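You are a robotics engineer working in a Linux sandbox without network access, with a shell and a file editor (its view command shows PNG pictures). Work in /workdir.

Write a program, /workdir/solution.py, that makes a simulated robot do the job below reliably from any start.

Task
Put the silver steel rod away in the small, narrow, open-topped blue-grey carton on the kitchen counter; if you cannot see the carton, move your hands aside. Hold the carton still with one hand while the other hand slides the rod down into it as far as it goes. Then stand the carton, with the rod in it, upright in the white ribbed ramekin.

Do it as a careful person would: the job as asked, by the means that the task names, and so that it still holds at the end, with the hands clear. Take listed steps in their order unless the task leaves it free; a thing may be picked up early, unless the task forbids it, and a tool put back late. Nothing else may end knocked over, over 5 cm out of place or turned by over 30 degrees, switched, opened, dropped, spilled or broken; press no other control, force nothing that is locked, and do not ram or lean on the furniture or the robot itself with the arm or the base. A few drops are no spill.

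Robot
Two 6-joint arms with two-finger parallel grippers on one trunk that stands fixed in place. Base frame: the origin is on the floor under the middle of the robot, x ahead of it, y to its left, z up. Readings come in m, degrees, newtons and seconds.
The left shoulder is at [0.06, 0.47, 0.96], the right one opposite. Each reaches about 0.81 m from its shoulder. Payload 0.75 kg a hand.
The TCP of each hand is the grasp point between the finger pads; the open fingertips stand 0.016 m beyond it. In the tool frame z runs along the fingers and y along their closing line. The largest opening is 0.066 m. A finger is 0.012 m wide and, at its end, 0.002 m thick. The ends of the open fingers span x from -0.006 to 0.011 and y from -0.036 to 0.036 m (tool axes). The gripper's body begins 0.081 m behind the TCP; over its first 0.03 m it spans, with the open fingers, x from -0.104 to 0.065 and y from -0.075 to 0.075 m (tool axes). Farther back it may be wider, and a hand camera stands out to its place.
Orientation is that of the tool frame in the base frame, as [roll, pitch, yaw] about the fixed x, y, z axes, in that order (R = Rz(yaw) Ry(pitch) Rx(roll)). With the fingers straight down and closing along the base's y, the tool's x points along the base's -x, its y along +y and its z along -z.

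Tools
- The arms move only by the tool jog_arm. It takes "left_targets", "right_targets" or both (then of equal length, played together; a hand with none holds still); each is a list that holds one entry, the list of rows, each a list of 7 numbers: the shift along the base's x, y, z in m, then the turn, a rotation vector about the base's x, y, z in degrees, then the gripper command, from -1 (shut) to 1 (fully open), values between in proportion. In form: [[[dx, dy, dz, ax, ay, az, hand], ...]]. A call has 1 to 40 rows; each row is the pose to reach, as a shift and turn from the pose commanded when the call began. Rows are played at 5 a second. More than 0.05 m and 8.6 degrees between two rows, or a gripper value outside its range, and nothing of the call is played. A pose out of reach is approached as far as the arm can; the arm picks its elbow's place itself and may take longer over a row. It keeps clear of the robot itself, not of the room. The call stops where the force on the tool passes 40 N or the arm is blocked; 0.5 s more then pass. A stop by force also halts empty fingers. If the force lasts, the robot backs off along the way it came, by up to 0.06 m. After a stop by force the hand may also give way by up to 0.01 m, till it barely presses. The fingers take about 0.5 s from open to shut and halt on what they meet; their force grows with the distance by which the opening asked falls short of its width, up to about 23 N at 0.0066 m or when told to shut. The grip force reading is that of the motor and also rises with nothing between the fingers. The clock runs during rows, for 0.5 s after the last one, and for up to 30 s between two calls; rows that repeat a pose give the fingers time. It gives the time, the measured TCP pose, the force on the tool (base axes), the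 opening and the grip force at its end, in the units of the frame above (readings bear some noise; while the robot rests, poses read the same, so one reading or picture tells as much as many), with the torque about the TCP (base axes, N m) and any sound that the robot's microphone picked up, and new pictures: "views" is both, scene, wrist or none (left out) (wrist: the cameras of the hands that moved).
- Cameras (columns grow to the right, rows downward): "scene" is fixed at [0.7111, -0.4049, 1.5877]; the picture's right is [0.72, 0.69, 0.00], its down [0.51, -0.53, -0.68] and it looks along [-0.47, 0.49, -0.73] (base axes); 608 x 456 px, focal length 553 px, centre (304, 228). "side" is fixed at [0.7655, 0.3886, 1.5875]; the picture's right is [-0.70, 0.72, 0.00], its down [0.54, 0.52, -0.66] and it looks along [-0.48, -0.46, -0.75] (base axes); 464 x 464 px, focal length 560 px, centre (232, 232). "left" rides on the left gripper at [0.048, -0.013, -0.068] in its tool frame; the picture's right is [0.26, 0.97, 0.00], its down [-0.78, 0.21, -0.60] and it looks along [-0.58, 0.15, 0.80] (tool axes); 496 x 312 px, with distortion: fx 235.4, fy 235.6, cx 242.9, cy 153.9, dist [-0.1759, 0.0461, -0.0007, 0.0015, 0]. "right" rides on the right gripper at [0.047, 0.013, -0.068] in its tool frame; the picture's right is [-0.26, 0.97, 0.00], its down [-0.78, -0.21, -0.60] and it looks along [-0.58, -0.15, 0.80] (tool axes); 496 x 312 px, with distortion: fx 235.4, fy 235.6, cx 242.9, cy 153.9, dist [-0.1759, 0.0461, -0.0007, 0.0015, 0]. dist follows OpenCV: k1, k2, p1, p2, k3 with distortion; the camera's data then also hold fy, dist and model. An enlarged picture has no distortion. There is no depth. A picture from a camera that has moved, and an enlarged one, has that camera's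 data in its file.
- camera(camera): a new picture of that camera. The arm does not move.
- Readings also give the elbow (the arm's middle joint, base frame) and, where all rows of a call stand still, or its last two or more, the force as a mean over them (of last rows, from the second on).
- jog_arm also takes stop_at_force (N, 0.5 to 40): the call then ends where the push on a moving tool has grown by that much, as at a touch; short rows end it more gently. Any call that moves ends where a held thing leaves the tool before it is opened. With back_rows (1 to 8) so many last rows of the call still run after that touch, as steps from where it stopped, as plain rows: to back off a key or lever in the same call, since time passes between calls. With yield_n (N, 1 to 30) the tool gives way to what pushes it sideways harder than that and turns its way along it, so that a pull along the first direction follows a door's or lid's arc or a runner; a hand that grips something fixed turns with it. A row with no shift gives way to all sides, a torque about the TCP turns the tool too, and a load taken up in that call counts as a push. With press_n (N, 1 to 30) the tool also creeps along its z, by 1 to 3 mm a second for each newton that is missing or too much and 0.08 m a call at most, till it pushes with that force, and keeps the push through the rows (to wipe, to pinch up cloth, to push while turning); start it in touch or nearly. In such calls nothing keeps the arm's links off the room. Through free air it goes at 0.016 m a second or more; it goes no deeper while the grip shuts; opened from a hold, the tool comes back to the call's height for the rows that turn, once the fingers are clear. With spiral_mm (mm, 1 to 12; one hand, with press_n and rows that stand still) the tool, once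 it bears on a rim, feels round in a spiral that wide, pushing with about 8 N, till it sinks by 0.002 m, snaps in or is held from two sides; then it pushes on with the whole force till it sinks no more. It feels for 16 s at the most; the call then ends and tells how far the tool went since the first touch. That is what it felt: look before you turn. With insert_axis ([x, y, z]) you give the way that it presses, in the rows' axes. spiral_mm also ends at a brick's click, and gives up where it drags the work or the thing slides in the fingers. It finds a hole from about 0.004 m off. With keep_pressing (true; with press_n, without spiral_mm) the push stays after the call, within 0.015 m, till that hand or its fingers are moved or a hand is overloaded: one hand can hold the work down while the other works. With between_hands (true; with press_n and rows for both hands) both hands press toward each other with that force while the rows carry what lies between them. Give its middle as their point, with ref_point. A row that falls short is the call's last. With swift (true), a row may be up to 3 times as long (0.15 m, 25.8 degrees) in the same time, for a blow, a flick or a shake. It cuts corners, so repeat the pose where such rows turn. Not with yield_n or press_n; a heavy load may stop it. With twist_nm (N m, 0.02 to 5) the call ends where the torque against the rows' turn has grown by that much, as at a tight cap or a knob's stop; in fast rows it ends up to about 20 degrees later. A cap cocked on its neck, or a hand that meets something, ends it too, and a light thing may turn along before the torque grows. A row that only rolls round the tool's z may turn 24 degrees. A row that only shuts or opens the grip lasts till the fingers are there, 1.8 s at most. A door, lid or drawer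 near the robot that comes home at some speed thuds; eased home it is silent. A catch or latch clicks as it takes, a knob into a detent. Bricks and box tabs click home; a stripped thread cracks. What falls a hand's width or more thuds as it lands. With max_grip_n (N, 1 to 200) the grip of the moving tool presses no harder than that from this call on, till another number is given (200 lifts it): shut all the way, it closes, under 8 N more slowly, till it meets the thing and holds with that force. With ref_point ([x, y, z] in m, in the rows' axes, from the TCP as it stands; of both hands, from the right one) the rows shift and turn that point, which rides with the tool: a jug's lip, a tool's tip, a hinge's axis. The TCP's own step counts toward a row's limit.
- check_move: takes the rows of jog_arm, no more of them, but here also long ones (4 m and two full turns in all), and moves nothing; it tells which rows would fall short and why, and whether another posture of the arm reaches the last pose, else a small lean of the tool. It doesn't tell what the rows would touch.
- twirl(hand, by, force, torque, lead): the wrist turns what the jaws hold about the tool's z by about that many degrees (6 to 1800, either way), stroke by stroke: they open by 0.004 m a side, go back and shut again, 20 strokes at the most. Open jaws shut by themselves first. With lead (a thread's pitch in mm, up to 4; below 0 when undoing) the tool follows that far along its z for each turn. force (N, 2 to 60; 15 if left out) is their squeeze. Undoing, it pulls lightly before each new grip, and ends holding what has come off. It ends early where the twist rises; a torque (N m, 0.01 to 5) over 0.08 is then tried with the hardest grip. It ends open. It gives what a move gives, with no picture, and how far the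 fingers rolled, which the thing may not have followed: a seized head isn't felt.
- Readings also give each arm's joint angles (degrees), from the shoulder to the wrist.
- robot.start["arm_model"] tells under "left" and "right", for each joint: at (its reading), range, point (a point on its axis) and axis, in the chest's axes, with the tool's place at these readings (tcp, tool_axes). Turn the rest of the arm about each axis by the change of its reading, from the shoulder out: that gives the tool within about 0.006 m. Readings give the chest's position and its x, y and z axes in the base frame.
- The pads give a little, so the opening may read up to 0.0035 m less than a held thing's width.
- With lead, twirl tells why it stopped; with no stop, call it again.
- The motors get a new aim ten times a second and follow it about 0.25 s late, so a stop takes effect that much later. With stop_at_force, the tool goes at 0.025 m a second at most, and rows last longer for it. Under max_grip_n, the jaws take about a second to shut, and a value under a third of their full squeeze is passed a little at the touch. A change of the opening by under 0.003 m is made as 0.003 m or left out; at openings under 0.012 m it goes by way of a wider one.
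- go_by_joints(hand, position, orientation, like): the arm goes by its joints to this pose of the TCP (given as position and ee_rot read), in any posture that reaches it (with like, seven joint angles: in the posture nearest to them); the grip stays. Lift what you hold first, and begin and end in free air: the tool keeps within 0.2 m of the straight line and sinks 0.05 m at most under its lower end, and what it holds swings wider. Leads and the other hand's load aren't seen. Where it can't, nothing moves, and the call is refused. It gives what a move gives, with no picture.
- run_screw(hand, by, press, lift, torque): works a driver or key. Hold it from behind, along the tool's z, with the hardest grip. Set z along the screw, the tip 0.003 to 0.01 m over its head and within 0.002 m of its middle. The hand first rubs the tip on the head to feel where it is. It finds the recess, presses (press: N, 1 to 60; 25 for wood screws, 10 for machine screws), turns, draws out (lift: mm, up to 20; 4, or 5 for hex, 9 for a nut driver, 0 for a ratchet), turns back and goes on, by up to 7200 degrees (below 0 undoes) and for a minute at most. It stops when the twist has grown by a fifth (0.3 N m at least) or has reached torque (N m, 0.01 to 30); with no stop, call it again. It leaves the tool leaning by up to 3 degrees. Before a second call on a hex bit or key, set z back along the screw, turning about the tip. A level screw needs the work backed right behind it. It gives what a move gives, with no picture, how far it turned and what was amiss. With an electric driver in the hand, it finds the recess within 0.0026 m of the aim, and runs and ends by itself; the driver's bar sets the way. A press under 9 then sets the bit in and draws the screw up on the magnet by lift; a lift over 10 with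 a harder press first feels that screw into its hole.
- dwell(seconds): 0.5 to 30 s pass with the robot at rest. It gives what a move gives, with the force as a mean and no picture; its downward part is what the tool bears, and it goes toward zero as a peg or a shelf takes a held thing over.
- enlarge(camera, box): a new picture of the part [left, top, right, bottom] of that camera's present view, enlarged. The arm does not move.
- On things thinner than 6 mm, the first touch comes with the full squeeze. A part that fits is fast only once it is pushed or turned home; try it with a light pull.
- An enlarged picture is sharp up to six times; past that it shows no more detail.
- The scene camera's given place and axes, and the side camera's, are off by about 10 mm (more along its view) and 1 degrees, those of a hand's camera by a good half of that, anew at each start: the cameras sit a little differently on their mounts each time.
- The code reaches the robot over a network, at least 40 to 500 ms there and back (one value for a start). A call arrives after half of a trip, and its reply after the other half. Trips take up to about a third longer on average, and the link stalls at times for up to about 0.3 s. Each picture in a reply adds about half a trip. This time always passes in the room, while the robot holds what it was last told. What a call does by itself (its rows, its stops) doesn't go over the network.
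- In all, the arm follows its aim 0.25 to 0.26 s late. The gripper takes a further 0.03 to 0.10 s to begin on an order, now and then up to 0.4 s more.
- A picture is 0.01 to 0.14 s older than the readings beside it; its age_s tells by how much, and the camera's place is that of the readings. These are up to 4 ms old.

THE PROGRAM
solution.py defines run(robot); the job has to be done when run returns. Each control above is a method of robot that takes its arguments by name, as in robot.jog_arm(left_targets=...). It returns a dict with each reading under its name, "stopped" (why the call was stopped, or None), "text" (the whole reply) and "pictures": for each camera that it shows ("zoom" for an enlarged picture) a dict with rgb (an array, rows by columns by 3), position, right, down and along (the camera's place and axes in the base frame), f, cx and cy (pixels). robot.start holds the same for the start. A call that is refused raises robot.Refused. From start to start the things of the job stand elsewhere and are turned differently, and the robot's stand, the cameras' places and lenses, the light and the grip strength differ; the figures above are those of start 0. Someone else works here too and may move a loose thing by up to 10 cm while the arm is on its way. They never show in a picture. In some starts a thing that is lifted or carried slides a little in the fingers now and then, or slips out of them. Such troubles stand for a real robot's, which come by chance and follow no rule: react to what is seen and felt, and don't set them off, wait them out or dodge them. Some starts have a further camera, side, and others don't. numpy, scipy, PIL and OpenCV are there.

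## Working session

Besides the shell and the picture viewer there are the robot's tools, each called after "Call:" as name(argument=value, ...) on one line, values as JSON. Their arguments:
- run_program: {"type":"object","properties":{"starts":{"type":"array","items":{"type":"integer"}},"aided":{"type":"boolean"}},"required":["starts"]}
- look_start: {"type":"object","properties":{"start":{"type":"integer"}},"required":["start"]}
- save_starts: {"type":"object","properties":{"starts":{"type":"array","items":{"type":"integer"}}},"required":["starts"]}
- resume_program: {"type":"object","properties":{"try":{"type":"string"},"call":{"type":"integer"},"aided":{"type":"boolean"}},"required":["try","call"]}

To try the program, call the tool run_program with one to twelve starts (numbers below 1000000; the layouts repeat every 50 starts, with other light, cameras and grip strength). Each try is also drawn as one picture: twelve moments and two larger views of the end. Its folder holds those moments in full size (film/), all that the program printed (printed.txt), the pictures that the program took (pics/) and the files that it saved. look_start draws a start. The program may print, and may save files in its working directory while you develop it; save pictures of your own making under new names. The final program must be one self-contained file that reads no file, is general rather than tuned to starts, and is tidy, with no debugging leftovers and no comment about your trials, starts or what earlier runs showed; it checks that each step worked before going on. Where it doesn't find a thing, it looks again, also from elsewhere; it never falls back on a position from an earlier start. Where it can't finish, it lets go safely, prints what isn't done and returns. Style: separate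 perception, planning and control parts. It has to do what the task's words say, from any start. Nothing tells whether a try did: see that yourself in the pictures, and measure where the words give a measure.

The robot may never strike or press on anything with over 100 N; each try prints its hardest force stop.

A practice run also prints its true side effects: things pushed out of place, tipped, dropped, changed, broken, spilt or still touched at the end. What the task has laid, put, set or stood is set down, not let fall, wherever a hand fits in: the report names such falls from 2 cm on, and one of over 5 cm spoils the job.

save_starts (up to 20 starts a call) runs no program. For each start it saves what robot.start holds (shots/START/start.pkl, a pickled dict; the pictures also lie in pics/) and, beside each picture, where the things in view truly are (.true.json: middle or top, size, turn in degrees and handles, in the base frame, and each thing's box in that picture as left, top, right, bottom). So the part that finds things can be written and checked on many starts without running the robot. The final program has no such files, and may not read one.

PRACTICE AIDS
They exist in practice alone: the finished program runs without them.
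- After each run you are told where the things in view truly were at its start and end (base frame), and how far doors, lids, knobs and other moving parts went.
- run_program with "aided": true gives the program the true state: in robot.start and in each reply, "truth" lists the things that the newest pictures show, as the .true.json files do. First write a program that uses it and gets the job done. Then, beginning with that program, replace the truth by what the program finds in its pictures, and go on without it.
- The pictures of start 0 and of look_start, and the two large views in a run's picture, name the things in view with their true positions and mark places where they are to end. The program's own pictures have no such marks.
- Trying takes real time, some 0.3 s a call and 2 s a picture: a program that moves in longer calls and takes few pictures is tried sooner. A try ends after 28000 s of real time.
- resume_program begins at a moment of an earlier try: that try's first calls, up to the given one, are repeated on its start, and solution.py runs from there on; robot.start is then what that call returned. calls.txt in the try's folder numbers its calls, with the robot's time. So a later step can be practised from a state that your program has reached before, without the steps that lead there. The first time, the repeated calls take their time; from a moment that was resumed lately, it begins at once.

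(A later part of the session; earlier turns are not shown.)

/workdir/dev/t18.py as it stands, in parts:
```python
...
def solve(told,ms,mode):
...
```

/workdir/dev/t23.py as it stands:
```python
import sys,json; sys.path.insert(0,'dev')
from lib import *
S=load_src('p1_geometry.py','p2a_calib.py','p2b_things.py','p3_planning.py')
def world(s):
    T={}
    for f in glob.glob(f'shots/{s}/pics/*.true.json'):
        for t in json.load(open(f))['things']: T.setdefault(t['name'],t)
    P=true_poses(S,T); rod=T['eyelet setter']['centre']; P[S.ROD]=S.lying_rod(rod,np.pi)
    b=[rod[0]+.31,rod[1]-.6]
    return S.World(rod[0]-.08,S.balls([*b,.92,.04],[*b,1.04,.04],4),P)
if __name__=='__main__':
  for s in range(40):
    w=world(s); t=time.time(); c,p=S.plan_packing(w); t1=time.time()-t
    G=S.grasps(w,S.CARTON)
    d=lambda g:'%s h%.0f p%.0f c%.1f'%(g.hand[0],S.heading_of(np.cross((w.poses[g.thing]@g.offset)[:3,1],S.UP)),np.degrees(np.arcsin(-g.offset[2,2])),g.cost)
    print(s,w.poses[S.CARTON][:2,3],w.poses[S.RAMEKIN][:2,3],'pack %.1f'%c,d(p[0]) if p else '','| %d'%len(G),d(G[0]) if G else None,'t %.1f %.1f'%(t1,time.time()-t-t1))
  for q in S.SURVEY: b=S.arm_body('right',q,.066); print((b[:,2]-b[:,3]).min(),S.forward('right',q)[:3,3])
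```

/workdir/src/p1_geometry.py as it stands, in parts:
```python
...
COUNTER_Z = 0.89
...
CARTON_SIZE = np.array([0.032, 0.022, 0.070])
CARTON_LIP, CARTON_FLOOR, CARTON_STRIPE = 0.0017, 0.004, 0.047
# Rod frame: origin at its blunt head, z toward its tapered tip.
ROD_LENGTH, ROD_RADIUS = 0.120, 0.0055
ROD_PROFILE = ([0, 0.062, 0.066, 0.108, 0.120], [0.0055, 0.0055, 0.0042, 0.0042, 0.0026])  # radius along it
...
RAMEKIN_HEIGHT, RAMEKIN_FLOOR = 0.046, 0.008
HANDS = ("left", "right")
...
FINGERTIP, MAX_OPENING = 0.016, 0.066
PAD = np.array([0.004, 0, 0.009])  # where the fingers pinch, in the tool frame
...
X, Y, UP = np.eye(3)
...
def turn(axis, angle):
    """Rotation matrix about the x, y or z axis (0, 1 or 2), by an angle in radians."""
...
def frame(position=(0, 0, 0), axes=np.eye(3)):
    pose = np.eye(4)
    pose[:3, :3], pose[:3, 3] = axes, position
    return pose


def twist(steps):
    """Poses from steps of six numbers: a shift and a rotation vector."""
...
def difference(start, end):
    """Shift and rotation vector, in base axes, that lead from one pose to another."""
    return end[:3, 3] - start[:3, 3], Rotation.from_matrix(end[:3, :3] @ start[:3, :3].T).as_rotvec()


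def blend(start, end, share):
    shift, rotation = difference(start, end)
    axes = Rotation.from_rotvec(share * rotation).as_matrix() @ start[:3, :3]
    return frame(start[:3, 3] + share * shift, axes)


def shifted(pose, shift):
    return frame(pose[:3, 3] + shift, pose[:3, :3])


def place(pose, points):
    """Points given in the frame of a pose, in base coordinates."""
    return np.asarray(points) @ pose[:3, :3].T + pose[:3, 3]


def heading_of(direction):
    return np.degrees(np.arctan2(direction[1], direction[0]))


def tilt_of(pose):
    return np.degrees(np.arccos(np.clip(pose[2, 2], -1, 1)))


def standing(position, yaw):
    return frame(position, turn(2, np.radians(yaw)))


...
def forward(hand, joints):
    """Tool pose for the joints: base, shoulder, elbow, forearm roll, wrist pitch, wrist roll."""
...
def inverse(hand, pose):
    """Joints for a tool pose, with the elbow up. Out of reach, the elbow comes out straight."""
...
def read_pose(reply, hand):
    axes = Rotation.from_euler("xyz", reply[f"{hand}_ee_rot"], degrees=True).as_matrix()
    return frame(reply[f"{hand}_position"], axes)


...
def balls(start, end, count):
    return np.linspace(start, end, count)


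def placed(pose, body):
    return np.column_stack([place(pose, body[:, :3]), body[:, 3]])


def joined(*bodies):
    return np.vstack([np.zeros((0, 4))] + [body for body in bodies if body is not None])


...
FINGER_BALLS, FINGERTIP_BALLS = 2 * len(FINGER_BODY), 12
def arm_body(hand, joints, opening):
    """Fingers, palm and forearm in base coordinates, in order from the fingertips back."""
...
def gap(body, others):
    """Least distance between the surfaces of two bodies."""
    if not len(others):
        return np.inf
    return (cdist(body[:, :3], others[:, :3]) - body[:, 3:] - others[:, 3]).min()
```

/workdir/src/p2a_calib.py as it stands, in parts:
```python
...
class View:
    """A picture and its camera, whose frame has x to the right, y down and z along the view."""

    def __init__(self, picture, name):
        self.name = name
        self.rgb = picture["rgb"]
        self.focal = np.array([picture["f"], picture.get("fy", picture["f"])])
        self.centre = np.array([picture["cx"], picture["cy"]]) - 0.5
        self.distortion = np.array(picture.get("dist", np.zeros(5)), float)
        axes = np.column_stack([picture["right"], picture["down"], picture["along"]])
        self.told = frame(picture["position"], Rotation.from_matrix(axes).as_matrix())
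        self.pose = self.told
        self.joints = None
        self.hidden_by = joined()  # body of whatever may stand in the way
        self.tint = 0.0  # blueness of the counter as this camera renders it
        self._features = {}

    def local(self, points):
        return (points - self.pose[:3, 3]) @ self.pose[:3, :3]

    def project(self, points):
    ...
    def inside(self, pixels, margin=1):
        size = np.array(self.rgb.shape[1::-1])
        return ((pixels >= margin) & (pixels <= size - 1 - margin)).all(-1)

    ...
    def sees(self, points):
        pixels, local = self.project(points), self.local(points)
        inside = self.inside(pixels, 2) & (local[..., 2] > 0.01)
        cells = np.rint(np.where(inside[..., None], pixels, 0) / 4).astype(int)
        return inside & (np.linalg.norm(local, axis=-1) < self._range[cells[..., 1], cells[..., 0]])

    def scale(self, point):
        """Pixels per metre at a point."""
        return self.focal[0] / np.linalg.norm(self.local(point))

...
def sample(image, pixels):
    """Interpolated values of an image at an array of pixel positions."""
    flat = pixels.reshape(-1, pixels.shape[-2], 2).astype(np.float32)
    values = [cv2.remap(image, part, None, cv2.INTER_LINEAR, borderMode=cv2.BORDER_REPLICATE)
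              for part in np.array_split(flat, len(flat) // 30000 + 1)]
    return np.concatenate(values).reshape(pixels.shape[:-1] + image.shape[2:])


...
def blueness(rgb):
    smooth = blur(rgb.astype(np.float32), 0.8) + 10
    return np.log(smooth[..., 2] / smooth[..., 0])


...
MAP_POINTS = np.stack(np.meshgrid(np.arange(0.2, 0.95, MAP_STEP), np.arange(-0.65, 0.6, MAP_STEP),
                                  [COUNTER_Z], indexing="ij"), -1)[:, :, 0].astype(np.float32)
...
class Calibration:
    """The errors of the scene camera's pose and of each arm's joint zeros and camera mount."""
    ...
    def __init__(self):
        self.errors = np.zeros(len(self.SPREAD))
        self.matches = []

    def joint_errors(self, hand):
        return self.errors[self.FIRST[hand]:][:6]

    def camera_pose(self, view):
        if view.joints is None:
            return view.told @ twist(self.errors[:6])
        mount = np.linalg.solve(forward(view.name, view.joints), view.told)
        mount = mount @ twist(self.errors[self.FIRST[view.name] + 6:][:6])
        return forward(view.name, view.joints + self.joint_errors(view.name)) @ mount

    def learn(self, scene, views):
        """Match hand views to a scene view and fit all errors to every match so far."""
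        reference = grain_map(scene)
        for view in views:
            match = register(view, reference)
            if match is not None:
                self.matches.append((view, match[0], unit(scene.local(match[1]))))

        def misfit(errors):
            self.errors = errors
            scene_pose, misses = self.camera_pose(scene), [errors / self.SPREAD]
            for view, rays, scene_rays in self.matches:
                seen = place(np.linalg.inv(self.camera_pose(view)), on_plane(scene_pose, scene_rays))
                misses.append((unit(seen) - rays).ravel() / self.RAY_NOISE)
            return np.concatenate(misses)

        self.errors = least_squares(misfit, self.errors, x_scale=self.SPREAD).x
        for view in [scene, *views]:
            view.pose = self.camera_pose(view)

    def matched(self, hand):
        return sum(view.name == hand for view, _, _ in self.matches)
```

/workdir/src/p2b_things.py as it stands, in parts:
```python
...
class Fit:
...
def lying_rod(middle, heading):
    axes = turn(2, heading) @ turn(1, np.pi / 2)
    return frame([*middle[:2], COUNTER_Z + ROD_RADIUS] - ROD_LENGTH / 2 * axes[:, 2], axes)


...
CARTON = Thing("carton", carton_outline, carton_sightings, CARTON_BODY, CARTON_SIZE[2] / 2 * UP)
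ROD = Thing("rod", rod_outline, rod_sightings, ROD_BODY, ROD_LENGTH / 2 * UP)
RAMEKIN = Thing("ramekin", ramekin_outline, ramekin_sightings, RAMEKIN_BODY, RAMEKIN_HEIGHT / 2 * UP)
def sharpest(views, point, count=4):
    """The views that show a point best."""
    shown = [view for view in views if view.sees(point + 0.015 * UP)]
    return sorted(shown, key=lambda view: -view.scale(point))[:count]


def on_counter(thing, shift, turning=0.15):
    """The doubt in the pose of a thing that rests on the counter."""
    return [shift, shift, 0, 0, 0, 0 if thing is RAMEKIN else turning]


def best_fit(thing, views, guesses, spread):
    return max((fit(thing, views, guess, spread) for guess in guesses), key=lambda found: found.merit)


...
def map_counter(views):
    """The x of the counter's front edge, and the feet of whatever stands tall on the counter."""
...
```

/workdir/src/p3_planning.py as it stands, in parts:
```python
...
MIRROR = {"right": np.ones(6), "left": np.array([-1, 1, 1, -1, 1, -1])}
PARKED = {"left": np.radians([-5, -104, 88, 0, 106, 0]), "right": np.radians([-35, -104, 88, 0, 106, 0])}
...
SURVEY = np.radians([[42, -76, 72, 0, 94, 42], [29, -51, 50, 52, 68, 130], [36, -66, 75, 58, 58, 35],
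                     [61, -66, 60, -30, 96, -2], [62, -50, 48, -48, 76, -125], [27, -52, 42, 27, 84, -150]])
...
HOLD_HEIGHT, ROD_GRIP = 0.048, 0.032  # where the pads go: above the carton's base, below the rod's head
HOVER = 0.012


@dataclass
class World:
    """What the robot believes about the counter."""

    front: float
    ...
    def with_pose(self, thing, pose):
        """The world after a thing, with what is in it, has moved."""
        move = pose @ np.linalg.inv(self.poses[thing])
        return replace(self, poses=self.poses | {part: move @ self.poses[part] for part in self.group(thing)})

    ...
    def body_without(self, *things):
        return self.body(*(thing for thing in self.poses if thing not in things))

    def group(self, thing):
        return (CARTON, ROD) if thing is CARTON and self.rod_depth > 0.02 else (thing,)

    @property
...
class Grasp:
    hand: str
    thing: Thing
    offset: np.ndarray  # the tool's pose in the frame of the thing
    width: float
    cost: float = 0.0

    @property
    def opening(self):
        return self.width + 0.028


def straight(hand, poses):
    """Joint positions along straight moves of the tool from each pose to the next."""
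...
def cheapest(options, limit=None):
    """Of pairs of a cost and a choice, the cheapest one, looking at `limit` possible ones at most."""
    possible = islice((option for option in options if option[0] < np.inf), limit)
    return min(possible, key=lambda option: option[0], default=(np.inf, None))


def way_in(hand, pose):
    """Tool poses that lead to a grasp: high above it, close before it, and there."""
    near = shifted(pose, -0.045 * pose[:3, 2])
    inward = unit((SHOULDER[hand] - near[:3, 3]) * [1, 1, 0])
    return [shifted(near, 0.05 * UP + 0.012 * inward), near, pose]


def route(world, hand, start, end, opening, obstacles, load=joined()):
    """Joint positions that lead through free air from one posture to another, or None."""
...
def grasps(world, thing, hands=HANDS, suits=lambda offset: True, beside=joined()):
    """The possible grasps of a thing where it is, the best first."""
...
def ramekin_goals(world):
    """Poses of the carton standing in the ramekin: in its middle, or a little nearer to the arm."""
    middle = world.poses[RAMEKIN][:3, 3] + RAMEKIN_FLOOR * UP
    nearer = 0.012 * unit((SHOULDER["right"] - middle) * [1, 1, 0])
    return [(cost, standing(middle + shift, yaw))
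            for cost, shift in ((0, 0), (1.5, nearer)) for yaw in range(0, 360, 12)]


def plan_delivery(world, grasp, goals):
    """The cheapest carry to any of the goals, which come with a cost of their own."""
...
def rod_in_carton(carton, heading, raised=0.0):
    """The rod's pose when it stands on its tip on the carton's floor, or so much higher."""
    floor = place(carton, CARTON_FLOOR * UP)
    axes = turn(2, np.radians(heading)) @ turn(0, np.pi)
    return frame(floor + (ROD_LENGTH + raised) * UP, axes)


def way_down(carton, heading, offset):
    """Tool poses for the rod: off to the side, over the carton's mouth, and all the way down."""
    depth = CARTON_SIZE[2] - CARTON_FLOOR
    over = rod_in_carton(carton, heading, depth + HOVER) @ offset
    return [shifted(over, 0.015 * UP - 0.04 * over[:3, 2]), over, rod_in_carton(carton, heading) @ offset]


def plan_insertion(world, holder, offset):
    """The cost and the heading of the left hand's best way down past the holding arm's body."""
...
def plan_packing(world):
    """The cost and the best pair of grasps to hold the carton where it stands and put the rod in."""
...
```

```bash
cd /workdir && python - <<'EOF'
import re
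p='src/p2a_calib.py'; s=open(p).read()
s=s.replace('''    def __init__(self, picture, name):
        self.name = name
        self.rgb''','''    def __init__(self, picture, name, arms):
        self.name = name
        self.arms = arms  # each arm's joint readings and opening at that moment
        self.rgb''')
s=s.replace('''        self.joints = None
        self.hidden_by = joined()  # body of whatever may stand in the way
''','''        self.hidden_by = joined()  # body of whatever may stand in the way
''')
s=s.replace('''    def local(self, points):
        return (points''','''    def hide(self, body):
        self.hidden_by = body
        self.__dict__.pop("_range", None)

    def behind(self, body):
        """The same view with something more standing in the way."""
        view = copy(self)
        view.hide(joined(self.hidden_by, body + [0, 0, 0, 0.0015]))
        return view

    def local(self, points):
        return (points''')
s=s.replace('''        self.matches = []

    def joint_errors''','''        self.matches = []
        self.tints = {}

    def joint_errors''')
s=s.replace('''        if view.joints is None:
            return view.told @ twist(self.errors[:6])
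        mount = np.linalg.solve(forward(view.name, view.joints), view.told)
        mount = mount @ twist(self.errors[self.FIRST[view.name] + 6:][:6])
        return forward(view.name, view.joints + self.joint_errors(view.name)) @ mount
''','''        if view.name not in HANDS:
            return view.told @ twist(self.errors[:6])
        joints = view.arms[view.name][0]
        mount = np.linalg.solve(forward(view.name, joints), view.told)
        mount = mount @ twist(self.errors[self.FIRST[view.name] + 6:][:6])
        return forward(view.name, joints + self.joint_errors(view.name)) @ mount

    def apply(self, view):
        """Give a view its true pose, its tint and the arms that stand in its way."""
        view.pose, view.tint = self.camera_pose(view), self.tints.get(view.name, 0.0)
        bodies = {hand: arm_body(hand, joints + self.joint_errors(hand), opening)
                  for hand, (joints, opening) in view.arms.items()}
        view.hide(joined(*(body[:FINGER_BALLS] if hand == view.name else body for hand, body in bodies.items())))
        return view
''')
s=s.replace('''        for view in [scene, *views]:
            view.pose = self.camera_pose(view)
''','''        counter, blues = MAP_POINTS[200:500:10, 350:950:10], {}
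        for view in map(self.apply, [scene, *views]):
            blues.setdefault(view.name, []).extend(sample(blueness(view.rgb), view.project(counter))[view.sees(counter)])
        self.tints = {name: float(np.median(values)) for name, values in blues.items() if values}
        for view in [scene, *views]:
            self.apply(view)
''')
open(p,'w').write(s)
EOF
cat > src/p4_control.py <<'EOF'
# ======================================================================================
# Control: the arms and cameras
# ======================================================================================

class Mishap(Exception):
    """A step did not work out; the robot has to look again and replan."""


# Largest step from one row to the next, in metres at the TCP and radians at any joint, and the most steps in a call.
FAST, GENTLE, SLOW = (0.035, 0.12, 22), (0.016, 0.07, 8), (0.005, 0.03, 8)


class Arm:
    """Moves one arm to true, calibrated poses and makes up for the friction in its joints."""

    DEAD_BAND = np.radians([0.16, 1.15, 0.35, 0.17, 0.22, 0.10])
    REVERSAL = np.radians(0.08)

    def __init__(self, rig, hand):
        self.rig, self.hand = rig, hand
        self.grip = 1.0

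    @property
    def read_joints(self):
        return inverse(self.hand, read_pose(self.rig.reply, self.hand))

    @property
    def joints(self):
        return self.read_joints + self.rig.calibration.joint_errors(self.hand)

    @property
    def pose(self):
        return forward(self.hand, self.joints)

    @property
    def width(self):
        return self.rig.reply[f"{self.hand}_gripper_width"]

    @property
    def body(self):
        return arm_body(self.hand, self.joints, self.width)

    def jog(self, rows, **options):
        rows = [[float(value) for value in [*row, self.grip]] for row in rows]
        return self.rig.call("jog_arm", **{f"{self.hand}_targets": [rows]}, **options)

    def follow(self, path, pace):
        """Pass through joint positions, in legs that each set out from where the arm has really got to."""
        corners = np.array([self.joints, *path])
        tools = np.array([forward(self.hand, joints)[:3, 3] for joints in corners])
        lengths = np.maximum(np.linalg.norm(np.diff(tools, axis=0), axis=1) / pace[0],
                             np.abs(np.diff(corners, axis=0)).max(1) / pace[1])
        marks = np.r_[0, np.cumsum(lengths + 1e-9)]
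        ends = np.linspace(0, marks[-1], int(marks[-1] / pace[2]) + 2)
        for first, last in zip(ends, ends[1:]):
            share = np.linspace(0, 1, int(1.3 * (last - first)) + 3)[1:]
            share = (share + (1 - np.cos(np.pi * share)) / 2) / 2
            self.play(np.column_stack([np.interp(first + share * (last - first), marks, joint) for joint in corners.T]))

    def play(self, steps):
        """Lead each joint by its dead band while it moves; at rest it would creep on, so end without."""
        aims, lead, last = [self.joints], np.zeros(6), self.joints
        for joints in [*steps, steps[-1], steps[-1]]:
            lead = np.clip(lead + (joints - last) / self.REVERSAL, -1, 1)
            aims.append(joints + self.DEAD_BAND * lead)
            last = joints
        errors = self.rig.calibration.joint_errors(self.hand)
        commands = [forward(self.hand, joints - errors) for joints in [*aims, last]]
        poses = []
        for before, command in zip(commands, commands[1:]):
            shift, rotation = difference(before, command)
            parts = int(max(np.linalg.norm(shift) / 0.048, np.linalg.norm(rotation) / 0.145)) + 1
            poses += [blend(before, command, (part + 1) / parts) for part in range(parts)]
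        poses.insert(0, commands[0])
        for first in range(0, len(poses) - 1, 40):
            moves = [difference(poses[first], pose) for pose in poses[first + 1:first + 41]]
            stopped = self.jog([[*shift, *np.degrees(rotation)] for shift, rotation in moves])["stopped"]
            if stopped:
                raise Mishap(f"the {self.hand} arm was stopped: {stopped}")

    def slide(self, pose, pace=GENTLE):
        """Move in a straight line."""
        self.follow(list(straight(self.hand, [self.pose, pose]))[1:], pace)

    def settle(self, pose, tolerance=0.0015, point=PAD, tries=4):
        """Correct the pose until a point of the tool frame is within the tolerance of its place."""
        for _ in range(tries):
            miss = np.linalg.norm(place(self.pose, point) - place(pose, point))
            if miss < tolerance and np.linalg.norm(difference(self.pose, pose)[1]) < 12 * tolerance:
                return
            self.slide(pose, SLOW)

    def feel_down(self, pose, early=0.010, late=0.014, step=0.004):
        """Go down in steps, through a pose, until something bears the hand; tell whether anything did."""
        self.slide(shifted(pose, early * UP), SLOW)
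        pressed = 0.0
        while self.pose[2, 3] > pose[2, 3] - late:
            aim = frame([*pose[:2, 3], self.pose[2, 3] - step], pose[:3, :3])
            self.slide(aim, SLOW)
            short = self.pose[2, 3] - aim[2, 3]
            pressed = pressed + short if short > 0.4 * step else 0.0
            if pressed > 1.5 * step:
                self.ease(pressed * UP)
                return True
        return False

    def ease(self, shift):
        """Take back a part of the command that the hand could not follow."""
        self.jog([[*shift, 0, 0, 0]])

    def open(self, width=MAX_OPENING):
        self.grip = 2 * min(width, MAX_OPENING) / MAX_OPENING - 1
        self.jog(np.zeros((2, 6)))

    def close(self, force):
        self.grip = -1.0
        self.jog(np.zeros((3, 6)), max_grip_n=force)


class Rig:
    """The robot: its latest readings, its arms and its calibrated cameras."""

    def __init__(self, robot):
        self.robot, self.reply = robot, robot.start
        self.calibration = Calibration()
        self.arms = {hand: Arm(self, hand) for hand in HANDS}

    def call(self, tool, **arguments):
        try:
            reply = getattr(self.robot, tool)(**arguments)
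        except self.robot.Refused as refusal:
            raise Mishap(f"{tool} was refused: {refusal}") from refusal
        if "left_position" in reply:
            self.reply = reply
        return reply

    def calibrated(self, picture, camera):
        arms = {hand: (arm.read_joints, arm.width) for hand, arm in self.arms.items()}
        return self.calibration.apply(View(picture, camera, arms))

    def view(self, camera):
        return self.calibrated(self.call("camera", camera=camera)["pictures"][camera], camera)

    def zoom(self, body, margin=0.02):
        """Enlarged scene views of a body: one, or none where the camera does not cover it."""
        wide = self.calibrated(self.robot.start["pictures"]["scene"], "scene")
        pixels = wide.project(body[:, :3])
        if not wide.inside(pixels).any():
            return []
        size = np.array(wide.rgb.shape[1::-1])
        border = (margin + body[:, 3].max()) * wide.scale(body[:, :3].mean(0))
        half = size * np.clip(((np.ptp(pixels, axis=0) / 2 + border) / size).max(), 1 / 12, 1 / 2)
        middle = np.clip((pixels.min(0) + pixels.max(0)) / 2, half, size - half)
        box = [int(round(value)) for value in (*(middle - half), *(middle + half))]
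        return [self.calibrated(self.call("enlarge", camera="scene", box=box)["pictures"]["zoom"], "scene")]


EOF
```

```text
(no output)
```

```bash
cd /workdir && python - <<'EOF'
p='src/p3_planning.py'; s=open(p).read()
s=s.replace('''        return (CARTON, ROD) if thing is CARTON and self.rod_depth > 0.02 else (thing,)
''','''        return (CARTON, ROD) if thing is CARTON and self.packed else (thing,)
''')
s=s.replace('''    @property
    def rod_is_home(self):
        return self.rod_depth > CARTON_SIZE[2] - CARTON_FLOOR - 0.008
''','''    @property
    def packed(self):
        return self.rod_depth > CARTON_DEPTH / 2
''')
s=s.replace('''    depth = CARTON_SIZE[2] - CARTON_FLOOR
    over = rod_in_carton(carton, heading, depth + HOVER) @ offset
''','''    over = rod_in_carton(carton, heading, CARTON_DEPTH + HOVER) @ offset
''')
s=s.replace('''HOVER = 0.012
''','''HOVER = 0.012
EASY = 3.0  # a plan that costs less is taken as it is
''')
s=s.replace('''    cost: float = 0.0

''','''    cost: float = 0.0
    origin: np.ndarray = None  # where the thing was taken from

''')
s=s.rstrip()+'''


def plan_direct(world, thing, goals):
    """The cost and the best grasp to take a thing straight to any of the goals."""
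    ways = [grasp for hand in HANDS for grasp in grasps(world, thing, [hand])[:12]]
    return cheapest((grasp.cost + plan_delivery(world, grasp, goals)[0], grasp) for grasp in ways)


def free_spots(world, thing):
    """Clear places on the counter for a thing, first those where the arms work with most ease."""
    obstacles, spots = joined(world.body_without(*world.group(thing)), world.clutter), []
    for x, y in product(world.front + np.arange(0.09, 0.28, 0.03), np.arange(-0.11, 0.3, 0.03)):
        if thing is CARTON:
            spots += [(np.hypot(x - 0.47, y - 0.04) + abs(yaw - 80) / 600, standing([x, y, COUNTER_Z], yaw))
                      for yaw in (30, 55, 80, 105)]
        else:
            spots.append((np.hypot(x - 0.44, y - 0.20), lying_rod([x, y], np.pi)))
    spots.sort(key=lambda spot: spot[0])
    return [pose for _, pose in spots if gap(placed(pose, thing.body), obstacles) > 0.04]


def plan_move(world, thing, outlook):
    """The cost, the grasp and the goals of the best move to a spot whose outlook is a low cost."""
    def options():
        for spot in free_spots(world, thing)[:40]:
            later = outlook(world.with_pose(thing, spot))
            if later < np.inf:
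                goals = [(0, spot), (0, spot @ frame(axes=turn(2, np.pi)))]
                cost, grasp = plan_direct(world, thing, goals)
                yield cost + later, (grasp, goals)

    return cheapest(options(), limit=4) if grasps(world, thing) else (np.inf, None)


def plan_next(world):
    """The name of the skill to use next and its arguments, or None."""
    def delivery(after):
        return plan_direct(after, CARTON, ramekin_goals(after))

    def packing(after):
        return plan_packing(after)[0]

    def picking(after):
        return min((grasp.cost for grasp in grasps(after, ROD, ["left"], rod_grasp_suits)), default=np.inf)

    if world.packed:
        cost, grasp = delivery(world)
        direct, moves = ("deliver", [grasp]), [(CARTON, lambda after: delivery(after)[0])]
    else:
        cost, pair = plan_packing(world)
        direct, moves = ("pack", pair), [(CARTON, packing), (ROD, packing), (ROD, picking)]
    for thing, outlook in moves if cost > EASY else []:
        total, move = plan_move(world, thing, outlook)
        if total < cost and (outlook is not picking or cost == np.inf):
            return "move", move
    return direct if cost < np.inf else None


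'''
open(p,'w').write(s)
p='src/p1_geometry.py'; s=open(p).read()
s=s.replace('''CARTON_LIP, CARTON_FLOOR, CARTON_STRIPE = 0.0017, 0.004, 0.047
''','''CARTON_LIP, CARTON_FLOOR, CARTON_STRIPE = 0.0017, 0.004, 0.047
CARTON_DEPTH = CARTON_SIZE[2] - CARTON_FLOOR
''')
open(p,'w').write(s)
EOF
cat > dev/t24.py <<'EOF'
import sys; sys.path.insert(0,'dev')
from t23 import *
d=lambda w,g:'%s h%.0f p%.0f w%.0f c%.1f'%(g.hand[0],S.heading_of(np.cross((w.poses[g.thing]@g.offset)[:3,1],S.UP)),np.degrees(np.arcsin(-g.offset[2,2])),g.width*1000,g.cost)
for s in range(40):
    w=world(s); t=time.time(); r=S.plan_next(w); t=time.time()-t
    if r is None: print(s,None,t); continue
    if r[0]=='pack': print(s,'pack',d(w,r[1][0]),'%.1f'%S.plan_packing(w)[0],'t %.1f'%t)
    else:
        g,goals=r[1]; c,(goal,_)=S.plan_delivery(w,g,goals); w2=w.with_pose(g.thing,goal)
        print(s,'move',g.thing.name,d(w,g),goal[:2,3],'yaw %.0f'%S.heading_of(goal[:3,0]),'carry %.1f'%c,'pack %.1f -> %.1f'%(S.plan_packing(w)[0],S.plan_packing(w2)[0]),'t %.1f'%t)
EOF
python dev/t24.py
```

```text
0 pack r h39 p20 w22 c0.9 2.6 t 0.6
1 move carton l h3 p25 w32 c0.2 [0.48 0.01] yaw 80 carry 0.3 pack 5.2 -> 0.9 t 2.1
2 move carton l h-55 p45 w22 c0.0 [0.47 0.01] yaw 80 carry 0.4 pack inf -> 0.9 t 2.9
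3 move carton l h-48 p60 w22 c0.0 [0.46 0.07] yaw -100 carry 0.4 pack inf -> 0.9 t 2.8
4 move carton r h51 p45 w22 c0.0 [0.46 0.04] yaw 80 carry 0.2 pack 3.7 -> 1.0 t 3.7
5 move carton l h-25 p60 w22 c0.0 [0.46 0.07] yaw -100 carry 0.5 pack inf -> 0.9 t 2.5
6 move carton l h3 p25 w32 c0.2 [0.49 0.04] yaw 80 carry 0.3 pack inf -> 0.9 t 2.3
7 move carton l h-73 p25 w22 c0.0 [0.49 0.04] yaw -100 carry 0.3 pack 8.1 -> 0.8 t 2.0
8 move carton l h-44 p60 w22 c0.0 [0.47 0.07] yaw 80 carry 0.4 pack inf -> 1.0 t 3.2
9 move carton l h-46 p60 w22 c0.0 [0.46 0.07] yaw -100 carry 0.4 pack 7.4 -> 0.8 t 2.0
10 pack r h22 p20 w22 c0.4 2.6 t 0.2
11 pack r h78 p20 w22 c0.5 1.7 t 0.6
12 move carton l h-33 p35 w22 c0.4 [0.48 0.01] yaw 80 carry 0.7 pack inf -> 1.0 t 2.3
13 move carton l h-26 p35 w22 c0.1 [0.49 0.04] yaw -100 carry 0.8 pack inf -> 0.9 t 2.3
14 move carton l h-54 p25 w22 c0.0 [0.48 0.04] yaw 80 carry 0.5 pack inf -> 0.9 t 2.4
15 pack r h130 p25 w32 c0.3 1.5 t 0.7
16 move carton l h-104 p25 w22 c0.0 [0.46 0.04] yaw -100 carry 0.3 pack inf -> 0.9 t 3.1
17 move carton l h-111 p25 w22 c0.0 [0.44 0.04] yaw 80 carry 0.2 pack 3.3 -> 1.0 t 4.7
18 pack r h79 p25 w22 c0.0 0.9 t 0.6
19 pack r h21 p25 w22 c0.0 1.4 t 0.7
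20 pack r h27 p20 w22 c0.3 1.5 t 0.3
21 move carton l h-57 p60 w32 c0.2 [0.46 0.04] yaw -100 carry 0.4 pack inf -> 1.0 t 3.8
22 move carton l h5 p60 w22 c0.0 [0.47 0.07] yaw 80 carry 0.5 pack 7.3 -> 0.9 t 3.2
23 pack r h101 p25 w32 c0.6 2.4 t 0.2
24 pack r h78 p25 w22 c0.0 1.0 t 0.8
25 move carton l h-4 p60 w22 c0.0 [0.47 0.07] yaw 80 carry 0.5 pack inf -> 0.9 t 2.7
26 pack r h89 p25 w32 c0.2 1.3 t 0.7
27 move carton l h18 p60 w22 c0.0 [0.44 0.04] yaw -100 carry 0.6 pack 3.8 -> 1.0 t 4.1
28 move carton l h-29 p60 w22 c0.0 [0.46 0.04] yaw 80 carry 0.4 pack 3.8 -> 1.0 t 4.3
29 move carton l h-61 p35 w32 c2.5 [0.49 0.04] yaw -100 carry 1.0 pack inf -> 1.0 t 2.7
30 pack r h66 p25 w32 c1.0 2.6 t 0.6
31 pack r h125 p25 w22 c0.0 1.1 t 0.7
32 move carton l h-25 p45 w32 c0.2 [0.45 0.04] yaw 80 carry 0.4 pack inf -> 2.7 t 2.0
33 move carton l h-11 p60 w22 c0.0 [0.48 0.07] yaw 80 carry 0.6 pack inf -> 0.9 t 2.9
34 pack r h66 p20 w32 c0.8 2.3 t 0.3
35 move carton l h-18 p60 w22 c0.0 [0.46 0.04] yaw -100 carry 0.5 pack 7.5 -> 1.0 t 3.1
36 pack r h86 p25 w22 c0.0 0.9 t 0.5
37 move carton l h-8 p45 w22 c0.0 [0.48 0.01] yaw 80 carry 0.6 pack 4.2 -> 0.8 t 2.6
38 pack r h101 p25 w32 c0.2 1.5 t 0.5
39 move carton l h-53 p45 w22 c0.0 [0.49 0.04] yaw -100 carry 0.4 pack 5.1 -> 0.9 t 2.8
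```

```bash
cd /workdir && python - <<'EOF'
p='src/p4_control.py'; s=open(p).read()
a=s.index('    def feel_down'); b=s.index('    def open(')
s=s[:a]+'''    def feel_down(self, pose, beyond=0.014):
        """Go down to a pose in steps until something bears the hand. Returns how far above it that was."""
        pressed = 0.0
        while (above := self.pose[2, 3] - pose[2, 3]) > -beyond:
            step = 0.004 if pressed > 0.005 else np.clip(above - 0.006, 0.004, 0.016)
            aim = shifted(pose, (above - step) * UP)
            self.slide(aim, SLOW)
            short = self.pose[2, 3] - aim[2, 3]
            pressed = pressed + short if short > 0.0016 else 0.0
            if pressed > 0.006 and step - short < 0.0016:
                self.jog([[0, 0, pressed, 0, 0, 0]])
                return above - step + short
        return above

'''+s[b:]
open(p,'w').write(s)

p='src/p2b_things.py'; s=open(p).read()
s=s.replace('''def best_fit(''','''def in_fingers(thing):
    """The doubt in the pose of a held thing, along the tool's axes: it can slide and swing between the pads."""
    return [0.005, 0.001, 0.003, 0.01, 0.06, 0.01]


def pinched(tool, pose):
    """Where a thing ends up once the fingers have centred and squared it."""
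    local = np.linalg.solve(tool, pose)
    across = max(local[:3, 0], local[:3, 1], key=lambda axis: abs(axis[1]))
    square = Rotation.from_rotvec(np.cross(across * np.sign(across[1]), Y)).as_matrix()
    local = frame(PAD, square) @ frame(-PAD) @ local
    local[1, 3] = 0
    return tool @ local


def reversed_rod(pose):
    return pose @ frame(ROD_LENGTH * UP, turn(0, np.pi))


def best_fit(''')
open(p,'w').write(s)
EOF
cat > src/p5_job.py <<'EOF'
# ======================================================================================
# Control: looking, handling and the job
# ======================================================================================

RECOGNISED = 0.24  # least merit of a fit that counts as the thing
GRIP_FORCE = {CARTON: 14, ROD: 200}
ATTEMPTS = 14


class Body:
    """Moves the arms through free air, among the things it knows and with what it holds."""

    def __init__(self, robot):
        self.rig = Rig(robot)
        self.arms = self.rig.arms
        self.held = {}  # the grasp of each hand that holds something
        self.known = World(front=0.0, clutter=joined())

    @property
    def world(self):
        for hand, grasp in self.held.items():
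            self.known = self.known.with_pose(grasp.thing, self.arms[hand].pose @ np.linalg.inv(grasp.offset))
        return self.known

    def other(self, arm):
        return self.arms["left" if arm.hand == "right" else "right"]

    def travel(self, arm, joints):
        world = self.world
        carried = world.group(self.held[arm.hand].thing) if arm.hand in self.held else ()
        obstacles = joined(world.body_without(*carried), self.other(arm).body)
        load = placed(np.linalg.inv(arm.pose), world.body(*carried))
        path = route(world, arm.hand, arm.joints, joints, arm.width, obstacles, load)
        if path is None:
            raise Mishap(f"the {arm.hand} arm has no free way")
        arm.follow(path, GENTLE if carried else FAST)

    def park(self, arm):
        """Draw an empty hand back from whatever is near it and put it aside."""
        if np.abs(arm.joints - PARKED[arm.hand]).max() < 0.1:
            return
        if gap(arm.body, self.world.body_without()) < 0.025 or arm.pose[2, 3] < COUNTER_Z + 0.07:
            high, near, _ = way_in(arm.hand, arm.pose)
            arm.slide(near)
            arm.slide(high)
        self.travel(arm, PARKED[arm.hand])


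class Observer(Body):
    """Keeps what is known about the things up to date."""

    def survey(self):
        """Calibrate cameras and arms against each other and map the counter."""
        calibration = self.rig.calibration
        views = self.tour()
        calibration.learn(views[0], views[1:])
        if min(calibration.matched(hand) for hand in HANDS) < 4:
            raise Mishap("too few pictures of the counter could be matched")
        self.known.front, feet = map_counter(views)
        return feet

    def tour(self):
        """A scene view and views of the counter from each free hand."""
        views = []
        for arm in (arm for arm in self.arms.values() if not self.held):
            postures = SURVEY * MIRROR[arm.hand]
            for joints in postures:
                arm.follow([joints], FAST)
                views.append(self.rig.view(arm.hand))
            arm.follow([postures[0], PARKED[arm.hand]], FAST)
        return [self.rig.view("scene"), *views]

    def pictures_of(self, thing, pose, hands=(), views=()):
        """Close views of a place, in which the other things hide what lies behind them."""
        views = [*views, *self.rig.zoom(placed(pose, thing.body)), *(self.rig.view(hand) for hand in hands)]
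        return [view.behind(self.world.body_without(thing)) for view in views]

    def search(self, thing, views):
        """The best fit at the places where a thing is expected or the views show something like it."""
        def examine(guesses, spread):
            close = sharpest([view for view in views if view.name in HANDS], place(guesses[0], thing.middle), 3)
            return best_fit(thing, self.pictures_of(thing, guesses[0], views=close), guesses, spread)

        for guess, spread in expected_places(self.world, thing):
            found = examine([guess], spread)
            if found.merit > RECOGNISED:
                return found
        spread = on_counter(thing, 0.016 if thing is CARTON else 0.005, 0.4 if thing is CARTON else 0.05)
        rough = [best_fit(thing, sharpest(views, place(guesses[0], thing.middle)), guesses, spread)
                 for guesses in thing.sightings(views)]
        rough = [found.pose for found in sorted(rough, key=lambda found: -found.merit)[:2]]
        return max((examine([pose, reversed_rod(pose)] if thing is ROD else [pose], on_counter(thing, 0.004))
                    for pose in rough), key=lambda found: found.merit, default=Fit(np.eye(4), 0, 0))

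    def find(self, *things):
        """Locate things with the scene camera and, where it fails, with the hand cameras."""
        views = [self.rig.view("scene")]
        for thing in things:
            found = self.search(thing, views)
            if found.merit < RECOGNISED and len(views) == 1:
                views = self.tour()
                found = self.search(thing, views)
            if found.merit < RECOGNISED:
                raise Mishap(f"the {thing.name} is not to be seen")
            self.world.poses[thing] = found.pose

    def confirm(self, thing, arm):
        """Look at a resting thing from close by. Returns by how much it lies elsewhere than was thought."""
        pose = self.world.poses[thing]
        views = self.pictures_of(thing, pose, [arm.hand])
        found = fit(thing, views, pose, on_counter(thing, 0.006, 0.08))
        if found.seen < 0.2:
            return 0.0
        if found.merit < RECOGNISED:
            raise Mishap(f"the {thing.name} is no longer where it was")
        if thing is ROD and fit(ROD, views, reversed_rod(found.pose), on_counter(ROD, 0.003, 0.02)).merit > found.merit + 0.03:
            found.pose = reversed_rod(found.pose)
        self.known = self.world.with_pose(thing, found.pose)
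        return displacement(thing, pose, found.pose)

    def check_hold(self, arm, *helpers):
        """Measure a held thing in the fingers. Returns by how much it has slid."""
        grasp = self.held[arm.hand]
        if arm.width < grasp.width - 0.005:
            raise Mishap(f"the {grasp.thing.name} has slipped out of the fingers")
        pose = self.world.poses[grasp.thing]
        views = self.pictures_of(grasp.thing, pose, [arm.hand, *(helper.hand for helper in helpers)])
        found = fit(grasp.thing, views, pose, in_fingers(grasp.thing), arm.pose[:3, :3])
        if found.merit < RECOGNISED:
            return 0.0
        grasp.offset = np.linalg.solve(found.pose, arm.pose)
        return displacement(grasp.thing, pose, found.pose)


class Worker(Observer):
    """The skills, and the job that is made of them."""

    def take(self, grasp):
        """Close the fingers on a thing, looking at it once more before each part of the approach."""
        arm, thing = self.arms[grasp.hand], grasp.thing

        def stages():
            return way_in(arm.hand, self.world.poses[thing] @ grasp.offset)

        arm.open(grasp.opening)
        self.travel(arm, inverse(arm.hand, stages()[0]))
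        for stage in (1, 2):
            if self.confirm(thing, arm) > 0.012:
                raise Mishap(f"the {thing.name} is not where it was thought to be")
            arm.slide(blend(arm.pose, stages()[stage], 0.75))
            arm.slide(stages()[stage], SLOW)
        arm.settle(stages()[2])
        arm.close(GRIP_FORCE[thing])
        if not grasp.width - (0.0023 if thing is ROD else 0.0045) < arm.width < grasp.width + 0.002:
            if thing is ROD and arm.width > 0.005:
                self.world.poses[ROD] = reversed_rod(self.world.poses[ROD])
            raise Mishap(f"the fingers did not get the {thing.name} as planned")
        pose = pinched(arm.pose, self.world.poses[thing])
        self.held[arm.hand] = replace(grasp, offset=np.linalg.solve(pose, arm.pose), origin=pose)
        self.check_hold(arm)

    def let_go(self, arm):
        """Open the fingers a little, then wide, and withdraw the hand."""
        self.known, _ = self.world, self.held.pop(arm.hand, None)
        if arm.grip == -1:
            width = arm.width
            arm.open(width + 0.008)
            arm.open(width + 0.028)
        self.park(arm)

    def carry(self, arm, goals, target=None):
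        """Set a held thing down at the best of the goals, replanning if it slides or its target moves."""
        grasp = self.held[arm.hand]
        for _ in range(5):
            if target:
                self.find(target)
            plan = plan_delivery(self.world, grasp, goals(self.world))[1]
            if plan is None:
                raise Mishap(f"there is no way to carry the {grasp.thing.name}")
            goal, (*stages, _) = plan
            for stage in stages:
                arm.slide(stage)
                if self.check_hold(arm) > 0.005 or (target and self.has_moved(target, arm)):
                    break
            else:
                if abs(arm.feel_down(goal @ grasp.offset)) > 0.008:
                    raise Mishap(f"the {grasp.thing.name} did not touch down where it should")
                return self.let_go(arm)
        raise Mishap(f"the {grasp.thing.name} does not stay put in the fingers")

    def has_moved(self, thing, arm):
        try:
            return self.confirm(thing, arm) > 0.006
        except Mishap:
            return True

    def insert(self):
        """Turn the rod upright over the held carton and slide it down until it stands on the floor."""
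        left, right = self.arms["left"], self.arms["right"]
        grasp = self.held["left"]

        def stages():
            heading = plan_insertion(self.world, right.body, grasp.offset)[1]
            if heading is None:
                raise Mishap("the rod cannot be brought over the carton")
            return way_down(self.world.poses[CARTON], heading, grasp.offset)

        left.slide(shifted(left.pose, 0.03 * UP))
        self.check_hold(left)
        self.travel(left, inverse("left", stages()[0]))
        self.check_hold(right)
        self.check_hold(left, right)
        for aside in ([0, 0, 0], [0, 0, 0], 0.003 * Y, -0.003 * Y, 0.006 * X, -0.006 * X):
            for _ in range(3):
                _, over, home = (shifted(pose, self.world.poses[CARTON][:3, :3] @ aside) for pose in stages())
                left.slide(over, SLOW)
                left.settle(over, point=place(np.linalg.inv(grasp.offset), ROD_LENGTH * UP))
                if self.check_hold(left, right) < 0.003:
                    break
            if left.feel_down(home) < 0.006:
                return
            left.slide(over, SLOW)
            self.check_hold(left, right)
        raise Mishap("the rod does not go into the carton")

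    def pack(self, hold, pick):
        """Hold the carton, put the rod in, and take both to the ramekin."""
        left, right = self.arms["left"], self.arms["right"]
        self.take(hold)
        self.take(pick)
        self.insert()
        self.let_go(left)
        guess, spread = expected_places(self.world, ROD)[0]
        found = fit(ROD, self.pictures_of(ROD, guess, ["right"]), guess, spread)
        if found.merit < RECOGNISED:
            raise Mishap("the rod is not to be seen in the carton")
        self.world.poses[ROD] = found.pose
        self.carry(right, ramekin_goals, RAMEKIN)

    def deliver(self, grasp):
        self.take(grasp)
        self.carry(self.arms[grasp.hand], ramekin_goals, RAMEKIN)

    def move(self, grasp, goals):
        self.take(grasp)
        self.carry(self.arms[grasp.hand], lambda world: goals)

    def put_back(self, arm):
        """Set a held thing down where it was taken from."""
        grasp = self.held[arm.hand]
        down = grasp.origin @ grasp.offset
        if displacement(grasp.thing, grasp.origin, self.world.poses[grasp.thing]) > 0.01:
            arm.slide(shifted(arm.pose, max(0.0, COUNTER_Z + 0.1 - arm.pose[2, 3]) * UP))
            self.travel(arm, inverse(arm.hand, shifted(down, 0.03 * UP)))
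            arm.feel_down(down)

    def withdraw(self):
        """Put down what the hands hold and move them aside."""
        for arm in self.arms.values():
            if arm.hand in self.held and arm.width > self.held[arm.hand].width - 0.005:
                self.put_back(arm)
            self.let_go(arm)

    def work(self):
        feet = None
        for _ in range(ATTEMPTS):
            try:
                self.withdraw()
                feet = self.survey() if feet is None else feet
                self.find(RAMEKIN, CARTON, ROD)
                self.known.clutter = clutter_at(feet, self.world) if not len(self.known.clutter) else self.known.clutter
                if not self.world.undone():
                    return print("The rod is in the carton, and the carton stands in the ramekin.")
                step = plan_next(self.world)
                if step is None:
                    raise Mishap("the things lie where the hands cannot work with them")
                getattr(self, step[0])(*step[1])
            except Mishap as mishap:
                print(f"Trouble: {mishap}.")
        print("Not done:", ", ".join(self.world.undone()))


def run(robot):
    Worker(robot).work()
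EOF
python - <<'EOF'
p='/workdir/src/p3_planning.py'; s=open(p).read()
s=s.replace('''

@dataclass
class Grasp:''','''
    def undone(self):
        """The parts of the job that are still to do."""
        parts = {"the rod is not in the carton": self.packed,
                 "the carton does not stand upright in the ramekin": self.carton_stands and self.carton_in_ramekin}
        return [text for text, done in parts.items() if not done]


def displacement(thing, before, after):
    """How far a thing has moved, at the point where that is most."""
    points = thing.body[:, :3]
    return np.linalg.norm(place(after, points) - place(before, points), axis=1).max()


def clutter_at(feet, world):
    """A body for the tall things with these feet, without those that belong to the job."""
    known = world.body_without()
    feet = feet[cdist(feet[:, :2], known[:, :2]).min(1) > 0.05]
    feet = np.unique(np.round(feet / 0.03), axis=0) * 0.03
    return joined(*(balls([x, y, COUNTER_Z + 0.03, 0.03], [x, y, COUNTER_Z + 0.16, 0.03], 4) for x, y, _ in feet))


def expected_places(world, thing):
    """Poses that a thing may well have, each with its doubt."""
    places = []
    if thing is ROD and CARTON in world.poses:
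        upright = frame((CARTON_FLOOR + ROD_LENGTH) * UP, turn(0, np.pi))
        places.append((world.poses[CARTON] @ upright, [0.003, 0.003, 0.002, 0.04, 0.04, 0]))
    if thing in world.poses and not (thing is ROD and tilt_of(world.poses[ROD]) > 100):
        pose = world.poses[thing]
        if thing is CARTON and tilt_of(pose) < 30:
            floor = COUNTER_Z + RAMEKIN_FLOOR * world.carton_in_ramekin
            pose = standing([*pose[:2, 3], floor], heading_of(pose[:3, 0]))
        elif thing is ROD:
            pose = lying_rod(place(pose, ROD.middle), np.radians(heading_of(pose[:3, 2])))
        places.append((pose, on_counter(thing, 0.008, 0.1)))
    return places


@dataclass
class Grasp:''',1)
open(p,'w').write(s)
EOF
cat > dev/devlog.py <<'EOF'


# ---- development logging (not part of the final program) ----
import pickle as _pk, time as _tm, traceback as _tb, builtins as _bi, sys as _sys
_LOG = {'views': [], 'fits': [], 'worlds': []}
_RIG = []; _W = []
def dbg(*a):
    with open('dbg.txt', 'a') as f:
        _bi.print('%6.1f' % (_RIG[0].reply['time_s'] if _RIG else 0), *a, file=f)
def print(*a):
    dbg('PRINT', *a); _bi.print('%.0f s:' % _RIG[0].reply['time_s'], *a)
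np.set_printoptions(suppress=True, precision=4, linewidth=200)
_init = Rig.__init__
def _i(self, robot): _init(self, robot); _RIG.append(self)
Rig.__init__ = _i
_call = Rig.call
_N = [0]; _TRUTH = {}
_NAMES = {'eyelet setter': 'rod', 'open eyelet setter carton': 'carton', 'ramekin': 'ramekin'}
def _c(self, tool, **a):
    r = _call(self, tool, **a); _N[0] += 1
    self.last = r
    if tool in ('camera', 'enlarge'):
        for t in r.get('truth') or []:
            if t['name'] in _NAMES and 'centre' in t: _TRUTH[_NAMES[t['name']]] = t
    if r.get('stopped'): dbg('STOPPED', r['text'][:400].replace('\n', ' | '))
    for l in r.get('text', '').split('\n'):
        if 'sound' in l.lower() or 'heard' in l.lower(): dbg('SOUND', l)
    return r
Rig.call = _c
_cal = Rig.calibrated
def _cb(self, picture, camera):
    v = _cal(self, picture, camera)
    if picture is not self.robot.start['pictures']['scene']:
        v.call = _N[0]; v.index = len(_LOG['views']); v.truth = self.last.get('truth')
        _LOG['views'].append(v)
    return v
Rig.calibrated = _cb
_follow = Arm.follow
def _f(self, path, pace):
    try: _follow(self, path, pace)
    finally:
        s, r = difference(forward(self.hand, path[-1]), self.pose)
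        dbg('  #%d' % _N[0], self.hand, 'at', self.pose[:3, 3], 'miss', (s * 1000).round(1), np.degrees(r).round(1), 'F', self.rig.reply[self.hand + '_ft_force'], 'w', self.width, 'q', np.degrees(self.joints).round())
Arm.follow = _f
_fit = fit
def fit(thing, views, pose, spread, axes=np.eye(3), *a, **k):
    r = _fit(thing, views, pose, spread, axes, *a, **k)
    m0, m1 = place(pose, thing.middle), place(r.pose, thing.middle)
    who = [f.name for f in _tb.extract_stack() if f.name in ('confirm', 'check_hold', 'examine', 'search', 'pack', 'check_packed')][-1:]
    t = _TRUTH.get(thing.name)
    dbg('    fit', *who, thing.name, [v.index for v in views], 'q %.2f seen %.2f m %.2f' % (r.quality, r.seen, r.merit), 'mid', m1, 'z', r.pose[:3, 2].round(3), 'yaw %.0f' % heading_of(r.pose[:3, 0]),
        'd', (1000 * (m1 - m0) @ axes).round(1), np.degrees(difference(pose, r.pose)[1] @ axes).round(1), *(['TRUE', (1000 * (m1 - t['centre'])).round(), t.get('yaw'), t.get('tilt')] if t else []))
    _LOG['fits'].append(dict(who=who, thing=thing.name, views=[v.index for v in views], hidden=[v.hidden_by for v in views], guess=pose, pose=r.pose, spread=spread, axes=axes, quality=r.quality, seen=r.seen, call=_N[0], truth=t))
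    return r
def _trace(cls, name):
    f = getattr(cls, name)
    def g(self, *a, **k):
        d = lambda x: ('%s %s p%.0f w%.0f c%.1f' % (x.hand, x.thing.name, np.degrees(np.arcsin(np.clip(-x.offset[2, 2], -1, 1))), x.width * 1000, x.cost) if isinstance(x, Grasp) else getattr(x, 'hand', None) or getattr(x, 'name', ''))
        dbg('>', name, '#%d' % _N[0], getattr(self, 'hand', ''), *map(d, a))
        r = f(self, *a, **k)
        if name in ('feel_down', 'close'): dbg('<', name, r, self.width)
        return r
    setattr(cls, name, g)
for _n in ('take', 'let_go', 'carry', 'insert', 'pack', 'deliver', 'move', 'put_back', 'withdraw', 'tour', 'find'): _trace(Worker, _n)
for _n in ('feel_down', 'close'): _trace(Arm, _n)
_plan_next = plan_next
def plan_next(world):
    _LOG['worlds'].append((world.front, world.clutter, {t.name: p for t, p in world.poses.items()}))
    dbg('front', world.front, 'clutter', np.unique(world.clutter[:, :2], axis=0).round(2).tolist())
    return _plan_next(world)
_run = run
def run(robot):
    t = _tm.process_time()
    try: _run(robot)
    finally:
        _LOG['views'] = [{k: x for k, x in v.__dict__.items() if not k.startswith('_')} for v in _LOG['views']]
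        _LOG['errors'] = _RIG[0].calibration.errors if _RIG else None
        _LOG['truth'] = robot.start.get('truth')
        _pk.dump(_LOG, open('log.pkl', 'wb')); dbg('cpu', _tm.process_time() - t, 'calls', _N[0], 'pictures', len(_LOG['views']))
EOF
cat > build.sh <<'EOF'
#!/bin/bash
cd /workdir
cat src/p1_geometry.py src/p2a_calib.py src/p2b_things.py src/p3_planning.py src/p4_control.py src/p5_job.py > solution.py
[ "$1" = final ] || cat dev/devlog.py >> solution.py
python -c "import ast;ast.parse(open('solution.py').read())" && wc -l solution.py
EOF
chmod +x build.sh; ./build.sh; python -m pyflakes solution.py 2>&1 | head
```

```text
1580 solution.py
python3.13: No module named pyflakes
```

Call:
run_program(starts=[24,2], aided=true)

```text
start 24: the program did not end by itself; ended at 672 s after 288 calls; force stops 0; side effects: none; picture: runs/012_start24/film.png
truly, at the start (base frame, m): eyelet setter middle [0.39, 0.2, 0.895], turned -90.0 degrees; open eyelet setter carton middle [0.516, 0.032, 0.925], turned -102.0 degrees; eyelet setters carton top [0.516, 0.032, 0.894], turned -102.0 degrees; ramekin middle [0.389, -0.232, 0.913], turned 56.0 degrees
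truly, at the end (base frame, m): eyelet setter middle [0.519, 0.031, 0.954], turned -141.0 degrees; open eyelet setter carton middle [0.519, 0.031, 0.925], turned -104.0 degrees; eyelet setters carton top [0.519, 0.031, 0.894], turned -104.0 degrees; ramekin middle [0.389, -0.232, 0.913], turned 56.0 degrees
147 s: Trouble: the rod is no longer where it was.
296 s: Trouble: the rod is not to be seen in the carton.
408 s: Trouble: the rod is not to be seen.
505 s: Trouble: the rod is not to be seen.
603 s: Trouble: the rod is not to be seen.

start 2: the program did not end by itself; ended at 1426 s after 519 calls; force stops 0; side effects: none; picture: runs/012_start2/film.png
truly, at the start (base frame, m): eyelet setter middle [0.34, 0.2, 0.895], turned -90.0 degrees; open eyelet setter carton middle [0.574, 0.147, 0.925], turned 125.0 degrees; eyelet setters carton top [0.574, 0.147, 0.894], turned 125.0 degrees; ramekin middle [0.402, -0.231, 0.913], turned 13.0 degrees
truly, at the end (base frame, m): eyelet setter middle [0.497, 0.042, 0.954], turned 163.0 degrees; open eyelet setter carton middle [0.498, 0.044, 0.925], turned 78.0 degrees; eyelet setters carton top [0.498, 0.044, 0.894], turned 78.0 degrees; ramekin middle [0.402, -0.231, 0.913], turned 13.0 degrees; tea towel middle [0.518, -0.75, 0.893], its own corners [[0.404, -0.917, 0.891], [0.409, -0.915, 0.893], [0.408, -0.909, 0.894], [0.408, -0.904, 0.896]], 27% lying open
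295 s: Trouble: the rod is not to be seen in the carton.
413 s: Trouble: the rod is not to be seen.
521 s: Trouble: the rod is not to be seen.
630 s: Trouble: the rod is not to be seen.
767 s: Trouble: the rod is not to be seen.
876 s: Trouble: the rod is not to be seen.
987 s: Trouble: the rod is not to be seen.
1096 s: Trouble: the rod is not to be seen.
1206 s: Trouble: the rod is not to be seen.
1315 s: Trouble: the rod is not to be seen.
```

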